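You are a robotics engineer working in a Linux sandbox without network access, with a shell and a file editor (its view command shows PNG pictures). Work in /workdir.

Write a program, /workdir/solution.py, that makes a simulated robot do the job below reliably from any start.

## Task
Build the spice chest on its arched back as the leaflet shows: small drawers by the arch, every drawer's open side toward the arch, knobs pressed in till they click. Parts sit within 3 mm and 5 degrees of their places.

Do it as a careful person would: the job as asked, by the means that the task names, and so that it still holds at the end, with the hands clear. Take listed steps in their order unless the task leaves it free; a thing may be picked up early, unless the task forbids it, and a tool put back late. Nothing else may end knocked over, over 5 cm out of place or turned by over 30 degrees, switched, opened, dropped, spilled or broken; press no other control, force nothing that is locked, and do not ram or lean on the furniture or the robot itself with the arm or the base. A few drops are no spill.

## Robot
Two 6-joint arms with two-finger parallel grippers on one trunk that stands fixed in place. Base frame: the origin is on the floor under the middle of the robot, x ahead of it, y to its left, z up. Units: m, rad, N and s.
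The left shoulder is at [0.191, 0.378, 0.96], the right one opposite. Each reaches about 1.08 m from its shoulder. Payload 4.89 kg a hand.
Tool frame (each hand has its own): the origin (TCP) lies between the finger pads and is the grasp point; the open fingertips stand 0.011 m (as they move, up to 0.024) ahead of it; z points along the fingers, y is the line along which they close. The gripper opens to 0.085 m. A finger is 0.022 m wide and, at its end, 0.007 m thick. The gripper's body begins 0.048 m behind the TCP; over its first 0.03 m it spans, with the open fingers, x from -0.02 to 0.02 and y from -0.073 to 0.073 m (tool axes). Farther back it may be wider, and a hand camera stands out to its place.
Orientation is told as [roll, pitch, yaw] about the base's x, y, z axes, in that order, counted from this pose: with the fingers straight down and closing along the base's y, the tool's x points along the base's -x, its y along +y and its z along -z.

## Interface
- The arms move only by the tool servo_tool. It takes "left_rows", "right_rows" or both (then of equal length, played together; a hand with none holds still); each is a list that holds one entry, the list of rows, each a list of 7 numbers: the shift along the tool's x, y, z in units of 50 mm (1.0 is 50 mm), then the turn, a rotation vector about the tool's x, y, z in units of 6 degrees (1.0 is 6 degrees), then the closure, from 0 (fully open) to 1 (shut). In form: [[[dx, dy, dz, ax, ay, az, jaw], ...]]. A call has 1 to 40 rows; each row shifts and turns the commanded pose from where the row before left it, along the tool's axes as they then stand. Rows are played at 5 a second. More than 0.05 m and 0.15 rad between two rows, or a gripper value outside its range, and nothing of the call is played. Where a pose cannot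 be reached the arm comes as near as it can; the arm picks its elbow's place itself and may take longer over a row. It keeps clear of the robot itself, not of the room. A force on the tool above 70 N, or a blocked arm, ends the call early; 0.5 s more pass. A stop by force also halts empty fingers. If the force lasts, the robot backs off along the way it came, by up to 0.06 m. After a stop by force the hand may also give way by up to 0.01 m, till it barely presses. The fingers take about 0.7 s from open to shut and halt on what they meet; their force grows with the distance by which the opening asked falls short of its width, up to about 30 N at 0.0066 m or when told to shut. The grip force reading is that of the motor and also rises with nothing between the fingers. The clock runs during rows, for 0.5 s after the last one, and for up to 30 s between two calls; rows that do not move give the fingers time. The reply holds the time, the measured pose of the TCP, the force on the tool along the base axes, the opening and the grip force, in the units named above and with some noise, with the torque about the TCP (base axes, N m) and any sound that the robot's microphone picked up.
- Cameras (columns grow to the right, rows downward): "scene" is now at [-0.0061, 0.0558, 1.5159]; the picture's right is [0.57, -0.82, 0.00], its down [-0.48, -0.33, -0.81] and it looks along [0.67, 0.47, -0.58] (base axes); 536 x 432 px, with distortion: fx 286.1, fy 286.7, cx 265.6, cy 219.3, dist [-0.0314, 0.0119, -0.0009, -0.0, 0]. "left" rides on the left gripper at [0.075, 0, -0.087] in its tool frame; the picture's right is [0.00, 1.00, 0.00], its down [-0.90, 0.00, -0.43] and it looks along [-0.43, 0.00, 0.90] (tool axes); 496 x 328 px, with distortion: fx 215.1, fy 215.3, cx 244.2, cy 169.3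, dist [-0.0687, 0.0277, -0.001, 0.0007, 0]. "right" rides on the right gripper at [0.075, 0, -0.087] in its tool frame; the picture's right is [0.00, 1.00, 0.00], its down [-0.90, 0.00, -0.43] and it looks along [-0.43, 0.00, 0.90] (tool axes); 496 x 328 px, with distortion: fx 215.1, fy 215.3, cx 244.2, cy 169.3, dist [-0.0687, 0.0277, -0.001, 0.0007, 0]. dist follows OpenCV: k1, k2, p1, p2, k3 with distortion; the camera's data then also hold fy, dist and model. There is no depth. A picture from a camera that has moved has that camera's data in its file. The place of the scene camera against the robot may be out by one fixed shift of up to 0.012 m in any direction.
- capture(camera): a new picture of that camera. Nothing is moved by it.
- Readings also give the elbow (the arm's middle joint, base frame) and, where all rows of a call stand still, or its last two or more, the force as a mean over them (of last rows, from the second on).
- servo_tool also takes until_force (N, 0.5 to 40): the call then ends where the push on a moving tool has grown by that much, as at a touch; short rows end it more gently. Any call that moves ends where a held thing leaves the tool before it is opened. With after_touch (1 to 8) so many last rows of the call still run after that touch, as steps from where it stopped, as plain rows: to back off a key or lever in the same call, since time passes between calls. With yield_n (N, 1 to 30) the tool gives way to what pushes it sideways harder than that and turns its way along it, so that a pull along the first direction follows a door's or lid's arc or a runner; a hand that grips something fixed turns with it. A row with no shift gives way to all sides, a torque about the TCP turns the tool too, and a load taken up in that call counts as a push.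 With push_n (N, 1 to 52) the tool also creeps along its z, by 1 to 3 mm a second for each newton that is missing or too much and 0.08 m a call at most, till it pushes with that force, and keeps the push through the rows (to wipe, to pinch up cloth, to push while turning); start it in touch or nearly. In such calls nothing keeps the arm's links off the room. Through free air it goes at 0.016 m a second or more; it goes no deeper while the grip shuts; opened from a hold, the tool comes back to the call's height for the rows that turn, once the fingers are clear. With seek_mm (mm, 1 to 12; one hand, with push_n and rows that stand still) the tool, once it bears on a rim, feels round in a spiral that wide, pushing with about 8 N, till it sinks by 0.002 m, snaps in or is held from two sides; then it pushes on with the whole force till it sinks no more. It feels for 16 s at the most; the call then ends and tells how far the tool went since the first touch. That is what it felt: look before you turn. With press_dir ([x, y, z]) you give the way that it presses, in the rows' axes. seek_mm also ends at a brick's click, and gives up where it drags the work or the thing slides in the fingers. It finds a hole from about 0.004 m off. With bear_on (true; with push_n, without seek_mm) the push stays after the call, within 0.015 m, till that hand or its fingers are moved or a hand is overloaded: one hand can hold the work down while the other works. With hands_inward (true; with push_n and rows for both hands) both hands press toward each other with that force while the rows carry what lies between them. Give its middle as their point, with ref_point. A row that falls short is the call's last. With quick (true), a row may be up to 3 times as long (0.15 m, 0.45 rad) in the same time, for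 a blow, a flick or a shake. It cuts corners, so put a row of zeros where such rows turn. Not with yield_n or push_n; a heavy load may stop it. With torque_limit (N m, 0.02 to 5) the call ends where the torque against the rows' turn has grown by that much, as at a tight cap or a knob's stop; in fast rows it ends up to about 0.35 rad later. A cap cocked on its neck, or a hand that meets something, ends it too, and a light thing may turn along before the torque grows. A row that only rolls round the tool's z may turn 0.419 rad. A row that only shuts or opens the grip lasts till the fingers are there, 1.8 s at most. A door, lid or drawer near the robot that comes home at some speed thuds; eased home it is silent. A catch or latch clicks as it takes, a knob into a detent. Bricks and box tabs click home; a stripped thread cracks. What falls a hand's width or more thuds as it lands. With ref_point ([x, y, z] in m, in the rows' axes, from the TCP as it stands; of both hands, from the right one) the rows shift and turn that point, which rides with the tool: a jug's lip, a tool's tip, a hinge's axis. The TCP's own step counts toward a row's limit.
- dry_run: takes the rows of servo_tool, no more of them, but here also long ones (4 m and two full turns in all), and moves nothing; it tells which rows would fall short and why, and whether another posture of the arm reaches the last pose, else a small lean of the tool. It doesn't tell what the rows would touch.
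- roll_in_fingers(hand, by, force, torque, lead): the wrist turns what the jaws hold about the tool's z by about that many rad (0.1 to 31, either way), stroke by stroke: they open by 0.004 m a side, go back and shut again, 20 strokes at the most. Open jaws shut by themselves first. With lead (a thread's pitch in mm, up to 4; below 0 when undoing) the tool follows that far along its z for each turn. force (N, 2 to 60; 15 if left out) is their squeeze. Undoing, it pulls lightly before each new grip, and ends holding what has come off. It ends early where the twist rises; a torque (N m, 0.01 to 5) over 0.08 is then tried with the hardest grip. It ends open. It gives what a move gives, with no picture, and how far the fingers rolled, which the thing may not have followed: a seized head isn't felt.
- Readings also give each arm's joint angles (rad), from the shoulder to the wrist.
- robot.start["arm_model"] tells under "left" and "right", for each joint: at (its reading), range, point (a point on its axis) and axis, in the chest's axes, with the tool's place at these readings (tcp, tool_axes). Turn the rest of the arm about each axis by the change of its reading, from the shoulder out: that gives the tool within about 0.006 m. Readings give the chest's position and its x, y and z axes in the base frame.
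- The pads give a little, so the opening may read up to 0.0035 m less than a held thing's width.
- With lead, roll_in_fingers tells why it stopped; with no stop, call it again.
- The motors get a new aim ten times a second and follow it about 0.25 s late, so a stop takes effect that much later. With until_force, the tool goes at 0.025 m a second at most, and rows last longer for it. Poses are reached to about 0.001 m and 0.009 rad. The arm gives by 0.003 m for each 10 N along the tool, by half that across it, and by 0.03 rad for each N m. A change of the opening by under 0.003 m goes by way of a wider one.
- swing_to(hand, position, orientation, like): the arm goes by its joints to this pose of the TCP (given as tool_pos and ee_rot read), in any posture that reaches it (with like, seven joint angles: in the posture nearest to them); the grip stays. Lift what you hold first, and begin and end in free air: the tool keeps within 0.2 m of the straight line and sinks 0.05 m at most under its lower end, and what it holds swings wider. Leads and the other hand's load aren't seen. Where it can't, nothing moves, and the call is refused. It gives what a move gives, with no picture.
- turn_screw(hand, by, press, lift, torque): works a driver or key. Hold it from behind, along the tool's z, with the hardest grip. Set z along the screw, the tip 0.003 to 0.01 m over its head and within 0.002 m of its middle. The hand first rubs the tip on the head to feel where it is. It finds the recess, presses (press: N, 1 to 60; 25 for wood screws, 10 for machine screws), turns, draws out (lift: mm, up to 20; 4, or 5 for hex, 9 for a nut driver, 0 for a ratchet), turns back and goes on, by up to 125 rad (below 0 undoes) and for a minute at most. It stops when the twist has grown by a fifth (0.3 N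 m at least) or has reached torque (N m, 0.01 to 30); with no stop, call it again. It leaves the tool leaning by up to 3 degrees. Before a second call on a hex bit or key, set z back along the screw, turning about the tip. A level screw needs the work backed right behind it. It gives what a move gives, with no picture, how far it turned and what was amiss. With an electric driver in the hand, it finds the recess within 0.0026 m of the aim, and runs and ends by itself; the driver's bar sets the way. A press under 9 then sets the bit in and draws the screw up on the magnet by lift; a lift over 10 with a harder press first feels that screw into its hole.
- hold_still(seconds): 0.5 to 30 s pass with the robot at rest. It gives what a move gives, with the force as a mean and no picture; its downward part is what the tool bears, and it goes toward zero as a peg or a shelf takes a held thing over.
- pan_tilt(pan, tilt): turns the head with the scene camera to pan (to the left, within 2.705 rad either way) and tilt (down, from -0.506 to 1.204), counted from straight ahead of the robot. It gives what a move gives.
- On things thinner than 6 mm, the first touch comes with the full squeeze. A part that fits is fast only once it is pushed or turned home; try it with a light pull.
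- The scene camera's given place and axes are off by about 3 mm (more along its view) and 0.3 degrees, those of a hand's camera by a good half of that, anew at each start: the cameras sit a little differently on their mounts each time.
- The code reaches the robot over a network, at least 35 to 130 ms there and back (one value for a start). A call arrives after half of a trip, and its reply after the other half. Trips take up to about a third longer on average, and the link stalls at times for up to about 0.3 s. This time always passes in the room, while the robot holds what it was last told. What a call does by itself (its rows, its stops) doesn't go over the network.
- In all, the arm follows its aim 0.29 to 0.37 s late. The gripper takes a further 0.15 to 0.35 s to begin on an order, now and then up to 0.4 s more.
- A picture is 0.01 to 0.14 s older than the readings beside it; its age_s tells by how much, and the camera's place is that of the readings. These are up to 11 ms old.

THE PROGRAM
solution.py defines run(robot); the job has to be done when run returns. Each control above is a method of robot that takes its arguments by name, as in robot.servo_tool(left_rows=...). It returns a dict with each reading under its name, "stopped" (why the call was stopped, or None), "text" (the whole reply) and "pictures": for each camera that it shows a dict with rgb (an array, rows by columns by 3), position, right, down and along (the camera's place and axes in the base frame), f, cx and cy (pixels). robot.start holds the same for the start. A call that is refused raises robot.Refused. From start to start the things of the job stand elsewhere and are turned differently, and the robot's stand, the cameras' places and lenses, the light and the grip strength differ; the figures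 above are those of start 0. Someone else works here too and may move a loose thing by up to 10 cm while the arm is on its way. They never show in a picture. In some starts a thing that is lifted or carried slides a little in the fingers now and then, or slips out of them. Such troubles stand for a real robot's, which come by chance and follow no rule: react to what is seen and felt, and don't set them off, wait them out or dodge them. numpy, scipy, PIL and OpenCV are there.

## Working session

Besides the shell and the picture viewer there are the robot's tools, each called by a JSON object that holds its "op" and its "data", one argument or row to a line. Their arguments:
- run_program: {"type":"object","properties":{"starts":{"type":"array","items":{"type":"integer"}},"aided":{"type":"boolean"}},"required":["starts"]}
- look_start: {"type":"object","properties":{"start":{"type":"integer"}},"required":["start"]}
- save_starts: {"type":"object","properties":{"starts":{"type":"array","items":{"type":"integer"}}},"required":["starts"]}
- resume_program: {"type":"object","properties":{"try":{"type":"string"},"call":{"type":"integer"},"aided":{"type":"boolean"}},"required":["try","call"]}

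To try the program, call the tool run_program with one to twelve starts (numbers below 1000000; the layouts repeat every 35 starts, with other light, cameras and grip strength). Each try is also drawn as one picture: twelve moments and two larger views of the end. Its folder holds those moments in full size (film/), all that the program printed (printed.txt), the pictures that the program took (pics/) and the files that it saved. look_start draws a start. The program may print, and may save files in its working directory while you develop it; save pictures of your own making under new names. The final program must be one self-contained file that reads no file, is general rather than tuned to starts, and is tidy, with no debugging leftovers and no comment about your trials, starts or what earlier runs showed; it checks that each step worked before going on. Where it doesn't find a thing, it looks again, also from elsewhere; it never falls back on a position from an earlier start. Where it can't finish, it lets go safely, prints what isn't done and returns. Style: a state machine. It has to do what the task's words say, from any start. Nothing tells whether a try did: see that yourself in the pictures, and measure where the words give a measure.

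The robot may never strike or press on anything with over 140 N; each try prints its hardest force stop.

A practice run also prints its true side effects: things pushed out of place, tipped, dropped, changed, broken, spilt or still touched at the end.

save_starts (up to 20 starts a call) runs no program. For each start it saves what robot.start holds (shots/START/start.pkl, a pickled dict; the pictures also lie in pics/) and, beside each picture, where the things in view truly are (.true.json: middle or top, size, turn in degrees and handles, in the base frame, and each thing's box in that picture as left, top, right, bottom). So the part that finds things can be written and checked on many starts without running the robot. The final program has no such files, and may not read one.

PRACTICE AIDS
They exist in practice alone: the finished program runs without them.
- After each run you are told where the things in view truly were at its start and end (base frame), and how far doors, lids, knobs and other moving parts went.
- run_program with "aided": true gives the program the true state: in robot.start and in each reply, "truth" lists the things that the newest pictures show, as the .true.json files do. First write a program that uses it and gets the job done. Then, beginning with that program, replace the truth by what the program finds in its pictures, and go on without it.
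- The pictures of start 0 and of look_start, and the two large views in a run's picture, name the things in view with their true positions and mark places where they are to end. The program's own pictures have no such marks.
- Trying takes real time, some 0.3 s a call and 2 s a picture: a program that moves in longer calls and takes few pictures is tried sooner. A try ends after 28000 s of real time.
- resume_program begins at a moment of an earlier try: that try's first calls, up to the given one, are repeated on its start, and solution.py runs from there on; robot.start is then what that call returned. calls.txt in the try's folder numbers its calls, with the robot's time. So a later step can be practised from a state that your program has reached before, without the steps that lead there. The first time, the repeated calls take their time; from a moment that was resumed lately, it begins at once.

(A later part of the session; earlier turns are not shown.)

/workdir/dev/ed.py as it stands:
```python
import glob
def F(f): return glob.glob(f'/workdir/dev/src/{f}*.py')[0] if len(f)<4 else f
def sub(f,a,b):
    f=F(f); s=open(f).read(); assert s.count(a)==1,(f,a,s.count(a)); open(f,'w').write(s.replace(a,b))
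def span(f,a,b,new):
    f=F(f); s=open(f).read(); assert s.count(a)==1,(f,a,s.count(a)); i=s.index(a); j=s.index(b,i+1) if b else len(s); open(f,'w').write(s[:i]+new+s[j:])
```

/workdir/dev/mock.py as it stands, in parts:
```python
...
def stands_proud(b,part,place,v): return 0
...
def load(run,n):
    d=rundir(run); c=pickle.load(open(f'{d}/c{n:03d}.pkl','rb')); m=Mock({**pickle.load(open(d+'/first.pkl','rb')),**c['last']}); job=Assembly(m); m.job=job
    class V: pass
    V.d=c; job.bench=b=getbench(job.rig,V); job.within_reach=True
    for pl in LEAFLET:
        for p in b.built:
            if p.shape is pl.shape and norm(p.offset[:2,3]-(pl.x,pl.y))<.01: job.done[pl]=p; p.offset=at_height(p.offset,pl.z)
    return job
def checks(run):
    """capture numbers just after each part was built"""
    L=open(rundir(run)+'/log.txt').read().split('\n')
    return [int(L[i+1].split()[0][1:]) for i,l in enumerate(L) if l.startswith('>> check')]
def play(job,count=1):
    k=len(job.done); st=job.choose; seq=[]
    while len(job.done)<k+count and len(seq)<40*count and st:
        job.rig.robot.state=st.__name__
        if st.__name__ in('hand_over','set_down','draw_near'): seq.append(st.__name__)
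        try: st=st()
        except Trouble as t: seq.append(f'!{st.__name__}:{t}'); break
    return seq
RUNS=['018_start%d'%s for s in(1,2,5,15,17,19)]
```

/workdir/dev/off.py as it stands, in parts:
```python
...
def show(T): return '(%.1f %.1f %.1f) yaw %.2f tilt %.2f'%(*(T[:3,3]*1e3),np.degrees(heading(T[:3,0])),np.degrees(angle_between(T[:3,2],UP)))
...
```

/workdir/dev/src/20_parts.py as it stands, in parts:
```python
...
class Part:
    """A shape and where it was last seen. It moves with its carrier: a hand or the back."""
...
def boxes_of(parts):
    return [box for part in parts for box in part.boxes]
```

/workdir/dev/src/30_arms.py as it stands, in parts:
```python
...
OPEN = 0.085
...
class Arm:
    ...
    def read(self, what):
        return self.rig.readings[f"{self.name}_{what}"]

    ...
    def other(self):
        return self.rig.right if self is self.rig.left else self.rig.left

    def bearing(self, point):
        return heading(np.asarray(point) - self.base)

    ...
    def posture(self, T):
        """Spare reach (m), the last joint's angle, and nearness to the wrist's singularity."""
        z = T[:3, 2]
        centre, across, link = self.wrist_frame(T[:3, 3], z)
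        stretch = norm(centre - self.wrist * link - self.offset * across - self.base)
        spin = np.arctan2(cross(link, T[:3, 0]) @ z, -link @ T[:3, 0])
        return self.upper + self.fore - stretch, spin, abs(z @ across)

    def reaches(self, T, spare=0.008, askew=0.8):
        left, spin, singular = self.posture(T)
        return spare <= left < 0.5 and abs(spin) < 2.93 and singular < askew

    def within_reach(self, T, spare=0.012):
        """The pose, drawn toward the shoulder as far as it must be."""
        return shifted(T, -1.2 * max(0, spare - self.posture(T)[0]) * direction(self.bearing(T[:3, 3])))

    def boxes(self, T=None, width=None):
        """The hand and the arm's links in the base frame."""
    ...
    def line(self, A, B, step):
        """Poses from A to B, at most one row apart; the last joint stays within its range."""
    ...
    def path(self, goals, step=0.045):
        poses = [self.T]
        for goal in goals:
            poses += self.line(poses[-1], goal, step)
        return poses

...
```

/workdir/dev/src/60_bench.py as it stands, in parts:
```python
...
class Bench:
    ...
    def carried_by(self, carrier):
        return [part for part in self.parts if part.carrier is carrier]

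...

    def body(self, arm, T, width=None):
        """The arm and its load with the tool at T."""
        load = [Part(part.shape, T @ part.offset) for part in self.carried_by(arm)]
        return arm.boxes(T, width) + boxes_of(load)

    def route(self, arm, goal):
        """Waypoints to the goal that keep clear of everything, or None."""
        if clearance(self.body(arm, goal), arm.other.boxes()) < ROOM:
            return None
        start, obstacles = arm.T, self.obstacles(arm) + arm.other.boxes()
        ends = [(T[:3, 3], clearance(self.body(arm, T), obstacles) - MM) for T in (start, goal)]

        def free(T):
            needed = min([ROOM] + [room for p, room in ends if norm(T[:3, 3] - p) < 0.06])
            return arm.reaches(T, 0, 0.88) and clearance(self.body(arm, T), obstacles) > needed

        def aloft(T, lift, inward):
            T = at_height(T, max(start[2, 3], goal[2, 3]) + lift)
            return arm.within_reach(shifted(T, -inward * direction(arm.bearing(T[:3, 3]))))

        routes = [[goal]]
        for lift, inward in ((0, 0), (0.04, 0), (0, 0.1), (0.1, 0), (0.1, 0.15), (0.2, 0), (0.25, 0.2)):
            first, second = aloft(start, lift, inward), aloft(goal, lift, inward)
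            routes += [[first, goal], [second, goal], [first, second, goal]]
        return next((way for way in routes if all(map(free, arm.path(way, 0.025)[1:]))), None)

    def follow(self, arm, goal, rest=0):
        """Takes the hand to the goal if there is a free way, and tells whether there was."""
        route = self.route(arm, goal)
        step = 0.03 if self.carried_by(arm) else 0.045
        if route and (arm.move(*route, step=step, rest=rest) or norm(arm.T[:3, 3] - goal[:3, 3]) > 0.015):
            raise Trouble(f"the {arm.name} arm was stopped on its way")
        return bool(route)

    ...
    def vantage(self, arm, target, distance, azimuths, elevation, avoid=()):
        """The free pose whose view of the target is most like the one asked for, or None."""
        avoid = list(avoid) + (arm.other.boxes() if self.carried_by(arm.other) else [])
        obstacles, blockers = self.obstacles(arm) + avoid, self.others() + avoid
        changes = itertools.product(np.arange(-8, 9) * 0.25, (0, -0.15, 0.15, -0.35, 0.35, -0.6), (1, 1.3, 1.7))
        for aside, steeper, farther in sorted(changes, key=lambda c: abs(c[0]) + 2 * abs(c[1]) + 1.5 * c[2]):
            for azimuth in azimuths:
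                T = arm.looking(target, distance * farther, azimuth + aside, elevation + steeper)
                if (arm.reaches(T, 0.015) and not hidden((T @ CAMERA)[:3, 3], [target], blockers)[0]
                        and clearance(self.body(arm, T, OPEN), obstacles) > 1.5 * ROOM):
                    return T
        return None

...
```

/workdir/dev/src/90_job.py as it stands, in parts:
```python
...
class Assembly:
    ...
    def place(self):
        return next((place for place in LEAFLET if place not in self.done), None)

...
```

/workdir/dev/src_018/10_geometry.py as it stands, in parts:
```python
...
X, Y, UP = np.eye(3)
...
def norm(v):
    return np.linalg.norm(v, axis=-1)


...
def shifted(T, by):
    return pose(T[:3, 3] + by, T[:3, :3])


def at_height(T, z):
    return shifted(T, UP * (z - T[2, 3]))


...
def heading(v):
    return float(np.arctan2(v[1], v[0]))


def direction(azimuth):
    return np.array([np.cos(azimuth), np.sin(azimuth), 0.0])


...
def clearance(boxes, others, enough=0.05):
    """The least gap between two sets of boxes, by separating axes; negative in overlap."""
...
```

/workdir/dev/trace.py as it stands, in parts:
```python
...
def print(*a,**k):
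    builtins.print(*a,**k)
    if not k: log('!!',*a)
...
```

```bash
cd /workdir && tail -c +29001 dev/src/90*; cat dev/mock.py dev/mc.py dev/smoke.py dev/hooks.py dev/trace.py dev/opt.py dev/mk.sh dev/head.py
```

```text
"""kinematic mock: runs the state machine from saved benches with perfect perception"""
exec(open('/workdir/dev/off.py').read())
import traceback,builtins
class Mock:
    class Refused(Exception): pass
    def __init__(s,start): s.start=start; s.r=dict(start); s.n=0
    def servo_tool(s,until_force=None,**k):
        s.n+=1; r=dict(s.r); r['stopped']=None; r['heard']='snap'
        for arm in s.job.rig.arms:
            rows=k.get(arm.name+'_rows')
            if not rows: continue
            T=arm.T
            for row in rows[0]:
                assert norm(np.array(row[:3]))<=1.0001 and norm(np.array(row[3:6]))*ROW_TURN<=.15,row
                T=T@pose(np.array(row[:3])*ROW_SHIFT,turn(np.array(row[3:6])*ROW_TURN))
            g=s.job.held if s.job.held and s.job.held.arm is arm else s.job.grip
            if until_force and s.job.held and s.job.seat is not None and s.state=='slide_home':
                T=shifted(T,UP*max(0,s.job.home[2,3]-(T@g.part.offset)[2,3]))
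            r[arm.name+'_tool_pos']=T[:3,3]; r[arm.name+'_ee_rot']=Rotation.from_matrix(T[:3,:3]@FINGERS_DOWN).as_euler('xyz')
            r[arm.name+'_gripper_width']=g.hold.width if rows[0][-1][6]==1 and g and g.arm is arm else OPEN*(1-rows[0][-1][6])
        s.r=r; return r
Rig.view=lambda s,arm=None:None
Assembly.last_look=lambda s:None
Assembly.measure=lambda s,v:None
def orient(p,*a): p.evidence[0]=99; return False
fit_chest=find_chest=lambda *a,**k:Support(1,100)
def stands_proud(b,part,place,v): return 0
def survey(s):
    for p in s.lost: p.T=s.goal; s.bench.parts.append(p)
    s.lost=[]; return s.choose
Assembly.survey=survey
def load(run,n):
    d=rundir(run); c=pickle.load(open(f'{d}/c{n:03d}.pkl','rb')); m=Mock({**pickle.load(open(d+'/first.pkl','rb')),**c['last']}); job=Assembly(m); m.job=job
    class V: pass
    V.d=c; job.bench=b=getbench(job.rig,V); job.within_reach=True
    for pl in LEAFLET:
        for p in b.built:
            if p.shape is pl.shape and norm(p.offset[:2,3]-(pl.x,pl.y))<.01: job.done[pl]=p; p.offset=at_height(p.offset,pl.z)
    return job
def checks(run):
    """capture numbers just after each part was built"""
    L=open(rundir(run)+'/log.txt').read().split('\n')
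    return [int(L[i+1].split()[0][1:]) for i,l in enumerate(L) if l.startswith('>> check')]
def play(job,count=1):
    k=len(job.done); st=job.choose; seq=[]
    while len(job.done)<k+count and len(seq)<40*count and st:
        job.rig.robot.state=st.__name__
        if st.__name__ in('hand_over','set_down','draw_near'): seq.append(st.__name__)
        try: st=st()
        except Trouble as t: seq.append(f'!{st.__name__}:{t}'); break
    return seq
RUNS=['018_start%d'%s for s in(1,2,5,15,17,19)]
exec(open('/workdir/dev/mock.py').read())
kind,N=sys.argv[1],int(sys.argv[2]); res=Counter(); t0=time.time()
ims=[]
def top(b,part,i):
    im=np.full((180,180,3),255,np.uint8); k=1200 if part.shape is KNOB else 600
    for bx,col in [(x,(0,0,0)) for x in b.others(part)+b.surroundings()]+[(part.boxes[0],(0,0,255))]:
        P=(90-(corners([bx])-part.p)[:,1::-1]*k).astype(np.int32); cv2.polylines(im,[cv2.convexHull(P)],True,col)
    cv2.circle(im,tuple((90-part.T[1::-1,2]*.009*k).astype(int).tolist()),3,(0,0,255)); cv2.putText(im,str(i),(3,14),0,.5,(255,0,0)); cv2.rectangle(im,(0,0),(179,179),(0,200,0)); return im
def rot(rng): return turn(UP*rng.uniform(0,7))
for i in ([int(a) for a in sys.argv[3:]] or range(N)):
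    rng=np.random.default_rng(i); run=RUNS[i%6]; cs=checks(run)
    k={'knob':rng.integers(11,15),'block':rng.integers(11,15),'head':rng.integers(11,15),'drawer':rng.integers(7,11),'board':rng.integers(1,7)}[kind]
    job=load(run,cs[k-1]); b=job.bench; sh=job.place.shape; ps=b.loose(sh)
    if not ps: continue
    part=ps[0]
    keep=b.loose; b.loose=lambda *s:[p for p in keep(*s) if p.shape is not sh or p is part]
    o=part.p.copy()
    for _ in range(3000):
        t=rng.uniform(-.1,1 if kind!='head' else .2); p=o*(1-t)+b.back.p*t+rng.normal(size=3)*.03
        if kind=='block' and b.loose(BLOCK): p=b.loose(BLOCK)[0].p+rng.normal(size=3)*.05
        if sh is KNOB: T=pose((*p[:2],b.z),rot(rng))@(UPTURNED_KNOB if kind=='head' else LYING_KNOB)
        else:
            R=rot(rng)@(turn(X*QUARTER) if kind=='board' else [turn(X*QUARTER),turn(-X*QUARTER),turn(X*np.pi),turn(Y*QUARTER)][rng.integers(4 if sh is SMALL else 3)])
            T=pose((*p[:2],b.z+np.abs(R[2])@sh.half),R)
        part.T=T; c=clearance(part.boxes,b.others(part)+b.rack)
        if kind=='board':
            while clearance(part.boxes,b.others(part)+b.rack)<0: part.T=shifted(part.T,UP*MM)
            if c>0 or hidden(part.p,[part.p-UP*.02],b.others(part)+b.rack)[0]: break
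        elif c>0 and (kind!='block' or c<.003 or not b.loose(BLOCK)): break
    b.outline=np.vstack([b.outline,corners(part.boxes)]); s0=show(part.T); t1=time.time(); im=top(b,part,i)
    seq=play(job); res[' '.join(s[:40] for s in seq)]+=1
    if seq and seq[-1][0]=='!' or time.time()-t1>10: print(i,run,k,sh.name[:8],s0,seq,'%.0fs'%(time.time()-t1)); ims.append(im)
if ims: sheet(ims,8,f'/tmp/{kind}.png')
print(res,time.time()-t0)
exec(open('/workdir/dev/off.py').read())
for d in sys.argv[1:] or ['017_start1']:
    rig=open_run(d.split('/')[-1]); ns=caps(rig); vs=[getview(rig,n) for n in ns[11:14]]; b=getbench(rig,vs[0])
    identify(b,vs,apply(b.frame,(0,.25,.08)),.22)
    if len(ns)>19:
        vs=[getview(rig,n) for n in ns[14:20]]; identify(b,vs,apply(b.frame,(-.05,-.3,.08)),.3)
    ps=sorted(b.parts[1:],key=lambda p:(p.shape not in BOARDS,p.p[0]))
    print(d[5:],*[f'{p.shape.name[:4]}{round(np.degrees(heading(p.T[:3,0])))}'+('U' if p.T[2,2]<0 else '')+(str((p.evidence[0]-p.evidence[1:]).round().astype(int)) if p.shape in WRONG_FLIPS else '') for p in ps])
# ---- dev hooks
import pickle, time, os
_T0=time.time()
def log(*a):
    with np.printoptions(precision=2,suppress=True,linewidth=200):
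        with open('log.txt','a') as f: print(*a,file=f)
class Spy:
    def __init__(s,robot):
        s._r=robot; s.start=robot.start; s.Refused=robot.Refused; s.n=0; s.last={k:v for k,v in robot.start.items() if k!='pictures'}; s.rig=None
        pickle.dump(s.last,open('first.pkl','wb'))
    def __getattr__(s,name):
        f=getattr(s._r,name)
        def call(**k):
            try: l=f(**k)
            except s.Refused as e: log('  REFUSED',name,e); raise
            s.n+=1
            if name=='capture':
                p=dict(l['pictures'][k['camera']]); rgb=p.pop('rgb'); cv2.imwrite(f'c{s.n:03d}.png',np.asarray(rgb)[...,::-1])
                pickle.dump({'camera':k['camera'],'picture':p,'last':s.last,'truth':l.get('truth'),'mounts':[a.mount for a in s.rig.arms],'state':dev_state()},open(f'c{s.n:03d}.pkl','wb'))
                log(f'  #{s.n} capture',k['camera'])
            elif 't' in l:
                s.last={a:b for a,b in l.items() if a not in('pictures','truth')}
                opt={a:b for a,b in k.items() if not a.endswith('_rows')}
                extra={a:b for a,b in l.items() if not a.startswith(('left_','right_','chest','head','left j','right j','stopped')) and a not in('t','text','pictures','truth')}
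                o=''
                for h in('left','right'):
                    if h+'_rows' in k: o+=f" {h[0].upper()}x{len(k[h+'_rows'][0])} {l[h+'_tool_pos']} {l[h+'_ee_rot']} F{l.get(h+'_mean force',l[h+'_force'])} w{l[h+'_gripper_width']}"
                log(f"  #{s.n} t{l['t']} r{time.time()-_T0:.0f}"+('' if name=='servo_tool' else name)+o.replace(', ',','),opt or '',(l['stopped'] or '')[:110],extra or '')
            return l
        return call
_JOB=[]
def dev_state():
    return _JOB[0].dev_state() if _JOB else None
_init=Rig.__init__
def _rig_init(self,robot):
    _init(self,robot)
    if isinstance(robot,Spy): robot.rig=self
Rig.__init__=_rig_init
def show(T): return '(%.1f %.1f %.1f) yaw %.2f tilt %.2f'%(*(T[:3,3]*1e3),np.degrees(heading(T[:3,0])),np.degrees(angle_between(T[:3,2],UP)))
def dev6(A,B):
    D=inv(A)@B; return '[%.1f %.1f %.1f]mm [%.0f %.0f %.0f]mrad'%(*(D[:3,3]*1e3),*(rotvec(D)*1e3))
_binit=Bench.__init__
def _bench_init(self,rig):
    _binit(self,rig); _JOB[:]=[self]
Bench.__init__=_bench_init
Bench.dev_state=lambda s:{'frame':s.frame,'fixtures':(s.rack,s.outline,s.unseen),'parts':[(p.shape.name,p.T,'back' if isinstance(p.carrier,Part) else p.carrier and p.carrier.name) for p in s.parts]}
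def resume_bench(robot,run,n):
    d=pickle.load(open(f'/workdir/runs/{run}/c{n:03d}.pkl','rb')); first=pickle.load(open(f'/workdir/runs/{run}/first.pkl','rb'))
    robot.start={**first,**d['last'],**robot.start}
    robot=Spy(robot); rig=Rig(robot); rig.left.mount,rig.right.mount=d['mounts']
    SH={s.name:s for s in BOARDS+DRAWERS+(BACK,BLOCK,KNOB)}
    now=rig.readings; rig.readings=d['last']
    b=Bench(rig); st=d['state']; b.frame=st['frame']
    if isinstance(st['fixtures'],tuple): b.rack,b.outline,b.unseen=st['fixtures']
    b.parts=[Part(SH[n],T) for n,T,c in st['parts']]
    for p,(n,T,c) in zip(b.parts,st['parts']):
        if c: p.ride(b.back if c=='back' else getattr(rig,c))
    rig.readings=now
    for a in rig.arms: a.set_jaw(0 if b.carried_by(a) else a.width)
    return b
# ---- dev tracing of the state machine
import builtins,traceback
def print(*a,**k):
    builtins.print(*a,**k)
    if not k: log('!!',*a)
def _wrap(cls,name,after=None):
    f=getattr(cls,name)
    @functools.wraps(f)
    def g(self,*a,**k):
        if after is None:
            log('>>',name,self.place and self.place.shape.name,'cpu%.0f'%time.process_time())
            if name in('choose','recover','carry','check','dispatch'): _snap(self,name)
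            if name==STOP_AT: return None
        r=f(self,*a,**k)
        if after: after(self,r,*a)
        return r
    setattr(cls,name,g)
class _P(pickle.Pickler):
    def persistent_id(s,o):
        if isinstance(o,Shape): return ('shape',o.name)
        if isinstance(o,Spy): return ('robot',)
        if isinstance(o,type) and globals().get(o.__name__) is o and o.__module__==__name__: return ('cls',o.__name__)
class _U(pickle.Unpickler):
    def persistent_load(s,i): return s.robot if i[0]=='robot' else globals()[i[1]] if i[0]=='cls' else {h.name:h for h in KIT}[i[1]]
def _snap(job,name):
    r=job.rig.readings; job.rig.readings={k:v for k,v in r.items() if k!='pictures'}
    with open(f's{job.rig.robot.n:03d}_{name}.job','wb') as f: _P(f).dump(job)
STOP_AT=None; RESUME=None
for _n,_f in list(vars(Assembly).items()):
    if callable(_f) and not isinstance(_f,staticmethod) and _f.__code__.co_argcount==1 and _n not in('run','report','note_rack','grasp','check_grip','let_go','count_trouble','last_look','close_in'): _wrap(Assembly,_n)
_wrap(Bench,'add',lambda s,r,p:log('   found',p.shape.name,show(p.T)))
_wrap(Assembly,'measure',lambda s,r,v:log('   at',dev6(s.home,s.held.part.T),'slid',dev6(inv(s.held.hold.T),s.held.part.offset),'chest',show(s.bench.back.T)[:30],'sup %.2f %d'%support(s.held.part,v,s.bench.others(s.held.part)),'%.2f %d'%_FC[0]))
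_sp=stands_proud
def stands_proud(b,p,pl,v):
    r=_sp(b,p,pl,v); log('   sits',p.shape.name[:8],r and round(r*1e3,1),_BF[0],'chest %.2f'%_FC[0][0]); return r
_bf=best_fit; _BF=[0]
def best_fit(p,poses,*a,**k):
    r=_bf(p,poses,*a,**k); _BF[0]=dev6(poses[0],r[1])+' sup %.2f %d'%r[0]; return r
_wrap(Assembly,'lower_to',lambda s,r,*a:log('   h',dev6(s.home,s.held.part.T),'*' if r else ''))
_wrap(Assembly,'grasp',lambda s,r:log('   grasped',s.held.part.shape.name,s.held.arm.name,'cost %.2f'%s.held.hold.cost,show(s.held.part.T),'w',s.held.arm.width,_BF[0]))
_fc=fit_chest; _FC=[0]
def fit_chest(*a,**k):
    r=_fc(*a,**k); _FC[0]=r; return r
_fi=find_chest
def find_chest(*a,**k):
    r=_fi(*a,**k); _FC[0]=r; return r
_or=orient
def orient(p,*a):
    r=_or(p,*a)
    if p.shape in WRONG_FLIPS: log('   orient flip',r,p.evidence-p.evidence[0],show(p.T))
    return r
def run(robot):
    cv2.setNumThreads(1)
    try:
        if RESUME:
            first=pickle.load(open(os.path.dirname(RESUME)+'/first.pkl','rb')); robot.start={**first,**robot.start}
            u=_U(open(RESUME,'rb')); u.robot=Spy(robot); job=u.load(); u.robot.rig=job.rig; u.robot.last=job.rig.readings; _JOB[:]=[job.bench]
            u.robot.n=int(os.path.basename(RESUME)[1:].split('_')[0])
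            fresh=Assembly(u.robot); u.robot.rig=job.rig; _JOB[:]=[job.bench]
            for a,b in((job,fresh),(job.bench,fresh.bench),(job.rig,fresh.rig)):
                for k,v in vars(b).items(): vars(a).setdefault(k,v)
            job.locate=getattr(job,os.path.basename(RESUME)[:-4].split('_',1)[1])
        else: job=Assembly(Spy(robot))
        job.run()
    except Exception as e: log(traceback.format_exc()); builtins.print('CRASH',repr(e))
TROUBLES_PER_PART=2
#!/bin/sh
cd /workdir && cat dev/head.py dev/src/*.py dev/hooks.py "$@" > solution.py && python3 -c "import solution"
import os
os.environ['OPENBLAS_NUM_THREADS']='1'
```

```bash
cd /workdir && python3 - <<'E'
exec(open('dev/ed.py').read())
sub('/workdir/dev/mock.py',"def stands_proud(b,part,place,v): return 0","def stands_proud(b,part,place,v): part.offset=at_height(part.offset,place.z); return 0")
E
cat > dev/full.py <<'E'
exec(open('/workdir/dev/mock.py').read())
for run in sys.argv[1:] or RUNS:
    t0=time.time(); cs=checks(run); job=load(run,cs[0]); seq=play(job,14)
    print(run,len(job.done),seq,'%.0fs'%(time.time()-t0),job.rig.robot.n)
E
python3 dev/full.py
```

```text
Still running in the background as job /tmp/bash_jobs.1000/e29f9d5346a1 (pid 5034).
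```

```bash
cd /workdir && cat /tmp/bash_jobs.1000/e29f9d5346a1/stdout; kill -- -$(cat /tmp/bash_jobs.1000/e29f9d5346a1/pid); python3 - <<'E'
exec(open('dev/ed.py').read())
sub('/workdir/dev/mock.py',"    while len(job.done)<k+count and len(seq)<40*count and st:","    steps=0\n    while len(job.done)<k+count and steps<40*count and st:\n        steps+=1\n        if os.environ.get('V'): builtins.print(st.__name__,job.place and job.place.shape.name,'%.0f'%time.process_time(),flush=True)")
E
V=1 timeout 60 python3 -u dev/full.py 018_start1 | tr '\n' ';' | cut -c1-3500
```

```text
choose side 1;select side 1;pick side 1;dispatch side 1;carry side 1;align side 1;enter side 1;slide_home side 1;check plain dovetailed board 1;choose plain dovetailed board 1;select plain dovetailed board 1;pick plain dovetailed board 1;dispatch plain dovetailed board 1;carry plain dovetailed board 1;align plain dovetailed board 1;enter plain dovetailed board 1;slide_home plain dovetailed board 1;check grooved dovetailed board 1;choose grooved dovetailed board 1;select grooved dovetailed board 1;pick grooved dovetailed board 1;dispatch grooved dovetailed board 1;carry grooved dovetailed board 1;align grooved dovetailed board 1;enter grooved dovetailed board 1;slide_home grooved dovetailed board 1;check shelf 1;choose shelf 1;select shelf 1;pick shelf 2;dispatch shelf 2;carry shelf 2;align shelf 2;enter shelf 2;slide_home shelf 2;check divider 2;choose divider 2;select divider 2;pick divider 2;dispatch divider 2;carry divider 2;align divider 2;enter divider 2;slide_home divider 2;check divider 2;choose divider 2;select divider 2;pick divider 2;dispatch divider 2;carry divider 2;align divider 2;enter divider 2;slide_home divider 2;check small drawer 2;choose small drawer 2;select small drawer 2;pick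 small drawer 2;dispatch small drawer 2;carry small drawer 2;align small drawer 2;018_start1 7 ['!align:there is no free way for the left arm'] 2s 96;
```

```bash
cd /workdir && for s in 2 5 15 17 19; do V=1 timeout 60 python3 -u dev/full.py 018_start$s | tail -n 12 | tr '\n' ';' | cut -c1-600; echo; done
```

```text
enter knob 3;slide_home knob 3;check knob 3;choose knob 3;select knob 3;pick knob 3;dispatch knob 3;carry knob 3;align knob 3;enter knob 3;slide_home knob 3;018_start2 15 [] 3s 198;

carry divider 1;align divider 1;enter divider 2;slide_home divider 2;check small drawer 2;choose small drawer 2;select small drawer 2;pick small drawer 2;dispatch small drawer 2;carry small drawer 2;align small drawer 2;018_start5 7 ['!align:there is no free way for the left arm'] 1s 94;

survey knob 3;choose knob 3;survey knob 3;choose knob 3;survey knob 3;choose knob 3;survey knob 3;choose knob 3;survey knob 3;choose knob 3;survey knob 3;018_start15 13 [] 3s 171;

choose knob 3;survey knob 3;choose knob 3;survey knob 3;choose knob 3;survey knob 3;choose knob 3;survey knob 3;choose knob 3;survey knob 3;choose knob 3;018_start17 14 [] 3s 184;

carry wide drawer 2;align wide drawer 2;enter wide drawer 3;slide_home wide drawer 3;check knob 3;choose knob 3;select knob 3;pick knob 3;dispatch knob 3;carry knob 3;align knob 3;018_start19 11 ['!align:there is no free way for the left arm'] 3s 146;
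```

```bash
cd /workdir && cat > /tmp/d.py <<'E'
exec(open('/workdir/dev/mock.py').read())
_go=Bench.go
def go(s,arm,goal,rest=0):
    T0=arm.T
    try: _go(s,arm,goal,rest)
    except Trouble:
        print(traceback.extract_stack()[-2].name,'from',show(T0),'now',show(arm.T),'to',show(goal),np.round(arm.posture(goal),2),'other',show(arm.other.T))
        start, obstacles = arm.T, s.obstacles(arm)
        def aloft(T, lift, inward):
            T = at_height(T, max(start[2, 3], goal[2, 3]) + lift)
            return arm.within_reach(shifted(T, -inward * direction(arm.bearing(T[:3, 3]))))
        routes = [[goal]]
        for lift, inward in ((0, 0), (0.04, 0), (0, 0.1), (0.1, 0), (0.1, 0.15), (0.2, 0), (0.25, 0.2)):
            first, second = aloft(start, lift, inward), aloft(goal, lift, inward)
            routes += [[first, second, goal]]
        for way in routes:
            P=arm.path(way,.025)[1:]
            print('  ',all(arm.reaches(T,0,.88) for T in P),round(min(clearance(s.body(arm,T),obstacles) for T in P)*1e3),round(min(clearance(s.body(arm,T),arm.other.boxes()) for T in P)*1e3),round(min(clearance(s.body(arm,T)[-6:],arm.other.boxes()[-6:]) for T in P)*1e3))
        raise
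Bench.go=go
for run in ('018_start1','018_start5','018_start19'):
    cs=checks(run); job=load(run,cs[0]); seq=play(job,14); print(run,seq)
E
timeout 200 python3 /tmp/d.py
```

```text
look from (549.6 318.3 1039.5) yaw 168.29 tilt 180.00 now (549.6 318.3 1039.5) yaw 168.29 tilt 180.00 to (734.6 116.2 955.3) yaw 116.20 tilt 135.41 [ 0.29 -0.93  0.62] other (774.1 35.9 912.8) yaw -3.64 tilt 179.99
   True 49 4 50
   True 49 3 50
   True 49 3 50
   True 49 4 50
   True 49 3 50
   True 49 4 50
   True 49 3 50
   True 43 4 50
018_start1 ['!align:there is no free way for the left arm']
look from (546.3 303.8 1039.7) yaw 166.57 tilt 180.00 now (546.3 303.8 1039.7) yaw 166.57 tilt 180.00 to (753.8 98.7 955.4) yaw 103.03 tilt 135.41 [ 0.24 -1.21  0.68] other (774.0 11.6 913.0) yaw -16.81 tilt 179.99
   True 49 4 50
   True 49 3 50
   True 49 3 50
   True 49 4 50
   True 49 3 50
   True 44 4 50
   True 49 3 50
   True 32 4 50
018_start5 ['!align:there is no free way for the left arm']
look from (810.2 92.6 932.2) yaw 65.35 tilt 126.82 now (810.2 92.6 932.2) yaw 65.35 tilt 126.82 to (655.8 158.4 931.7) yaw 119.78 tilt 123.95 [ 0.41 -0.89  0.76] other (705.4 71.8 876.0) yaw -176.00 tilt 179.99
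   True 50 -15 50
   True 50 -15 50
   True 50 -14 50
   False 50 -12 50
   True 50 -12 50
   False 50 -7 50
   True 50 -16 50
   True 50 -13 50
018_start19 ['!align:there is no free way for the left arm']
```

```bash
cd /workdir && python3 - <<'E'
exec(open('dev/ed.py').read())
span('60','        def aloft(T, lift, inward):','    def follow(','''        def clear(A, B):
            return all(map(free, arm.line(A, B, 0.025)))

        def around(T):
            inward, away = -direction(arm.bearing(T[:3, 3])), direction(heading((T - arm.other.T)[:3, 3]))
            top = max(start[2, 3], goal[2, 3]) - T[2, 3]
            shifts = [UP * (top + lift) + inward * by
                      for lift, by in ((0, 0), (0.04, 0), (0, 0.1), (0.1, 0), (0.1, 0.15), (0.2, 0), (0.25, 0.2))]
            shifts += [0.1 * away, 0.12 * (away + inward), 0.1 * (away + UP), -0.1 * T[:3, 2]]
            return [T] + [arm.within_reach(shifted(T, shift)) for shift in shifts]

        if clear(start, goal):
            return [goal]
        ways = itertools.product([T for T in around(start) if clear(start, T)],
                                 [T for T in around(goal) if clear(T, goal)], [goal])
        ways = sorted(ways, key=lambda way: norm(np.diff([T[:3, 3] for T in (start, *way)], axis=0)).sum())
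        return next((way for way in ways if clear(*way[:2])), None)

''')
E
timeout 300 python3 -u dev/full.py
```

```text
018_start1 7 ['!align:there is no free way for the left arm'] 3s 96
018_start2 15 [] 4s 198
018_start5 7 ['!align:there is no free way for the left arm'] 2s 94
018_start15 13 [] 4s 171
018_start17 14 [] 4s 184
018_start19 15 [] 4s 196
```

```bash
cd /workdir && python3 - <<'E'
exec(open('dev/ed.py').read())
span('60','    def body(self','    def route(','''    def body(self, arm, T):
        """The arm and its load with the tool at T; an empty hand is as open as it was told to be."""
        load = [Part(part.shape, T @ part.offset) for part in self.carried_by(arm)]
        return arm.boxes(T, arm.width if load else OPEN * (1 - arm.jaw)) + boxes_of(load)

''')
sub('60','clearance(self.body(arm, T, OPEN), obstacles)','clearance(arm.boxes(T, OPEN), obstacles)')
E
timeout 300 python3 -u dev/full.py; grep -n "body(" dev/src/*
```

```text
018_start1 15 [] 6s 202
018_start2 15 [] 5s 198
018_start5 15 [] 5s 198
018_start15 13 [] 5s 171
018_start17 14 [] 5s 184
018_start19 15 [] 5s 196
dev/src/60_bench.py:66:    def body(self, arm, T):
dev/src/60_bench.py:73:        if clearance(self.body(arm, goal), arm.other.boxes()) < ROOM:
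dev/src/60_bench.py:76:        ends = [(T[:3, 3], clearance(self.body(arm, T), obstacles) - MM) for T in (start, goal)]
dev/src/60_bench.py:80:            return arm.reaches(T, 0, 0.88) and clearance(self.body(arm, T), obstacles) > needed
dev/src/90_job.py:321:        if clearance(arm.boxes(above), self.bench.body(arm.other, arm.other.T)) < 5 * MM:
dev/src/90_job.py:533:            arm.move(max(lifted, key=lambda T: clearance(bench.body(arm, T), bench.obstacles(arm), ROOM)), step=0.003)
```

```bash
cd /workdir && echo "TROUBLES_PER_PART=5" > dev/opt.py && sh dev/mk.sh dev/trace.py dev/opt.py && timeout 200 python3 dev/smoke.py runs/018_start{1,2}
```

```text
018_start1 side90[82 14 68] side90[98 11 85] groo90[51  0 51] shel-90[24  0 24] divi90 divi90 smal-70[129 119   8] wide-98[310 304   5] smal85[136 136   0] knob102 smal-81[125  84  47] knob88 knob-110 knob99 knob101
018_start2 side90[76  8 68] plai90 groo90[54 -1 55] shel-90[17  0 17] divi90 divi90 wide-103[352 343   2] smal-96[155 129  26] smal-85[156 135  20] smal119[119 112  21] knob70 knob90 knob120 knob109
```

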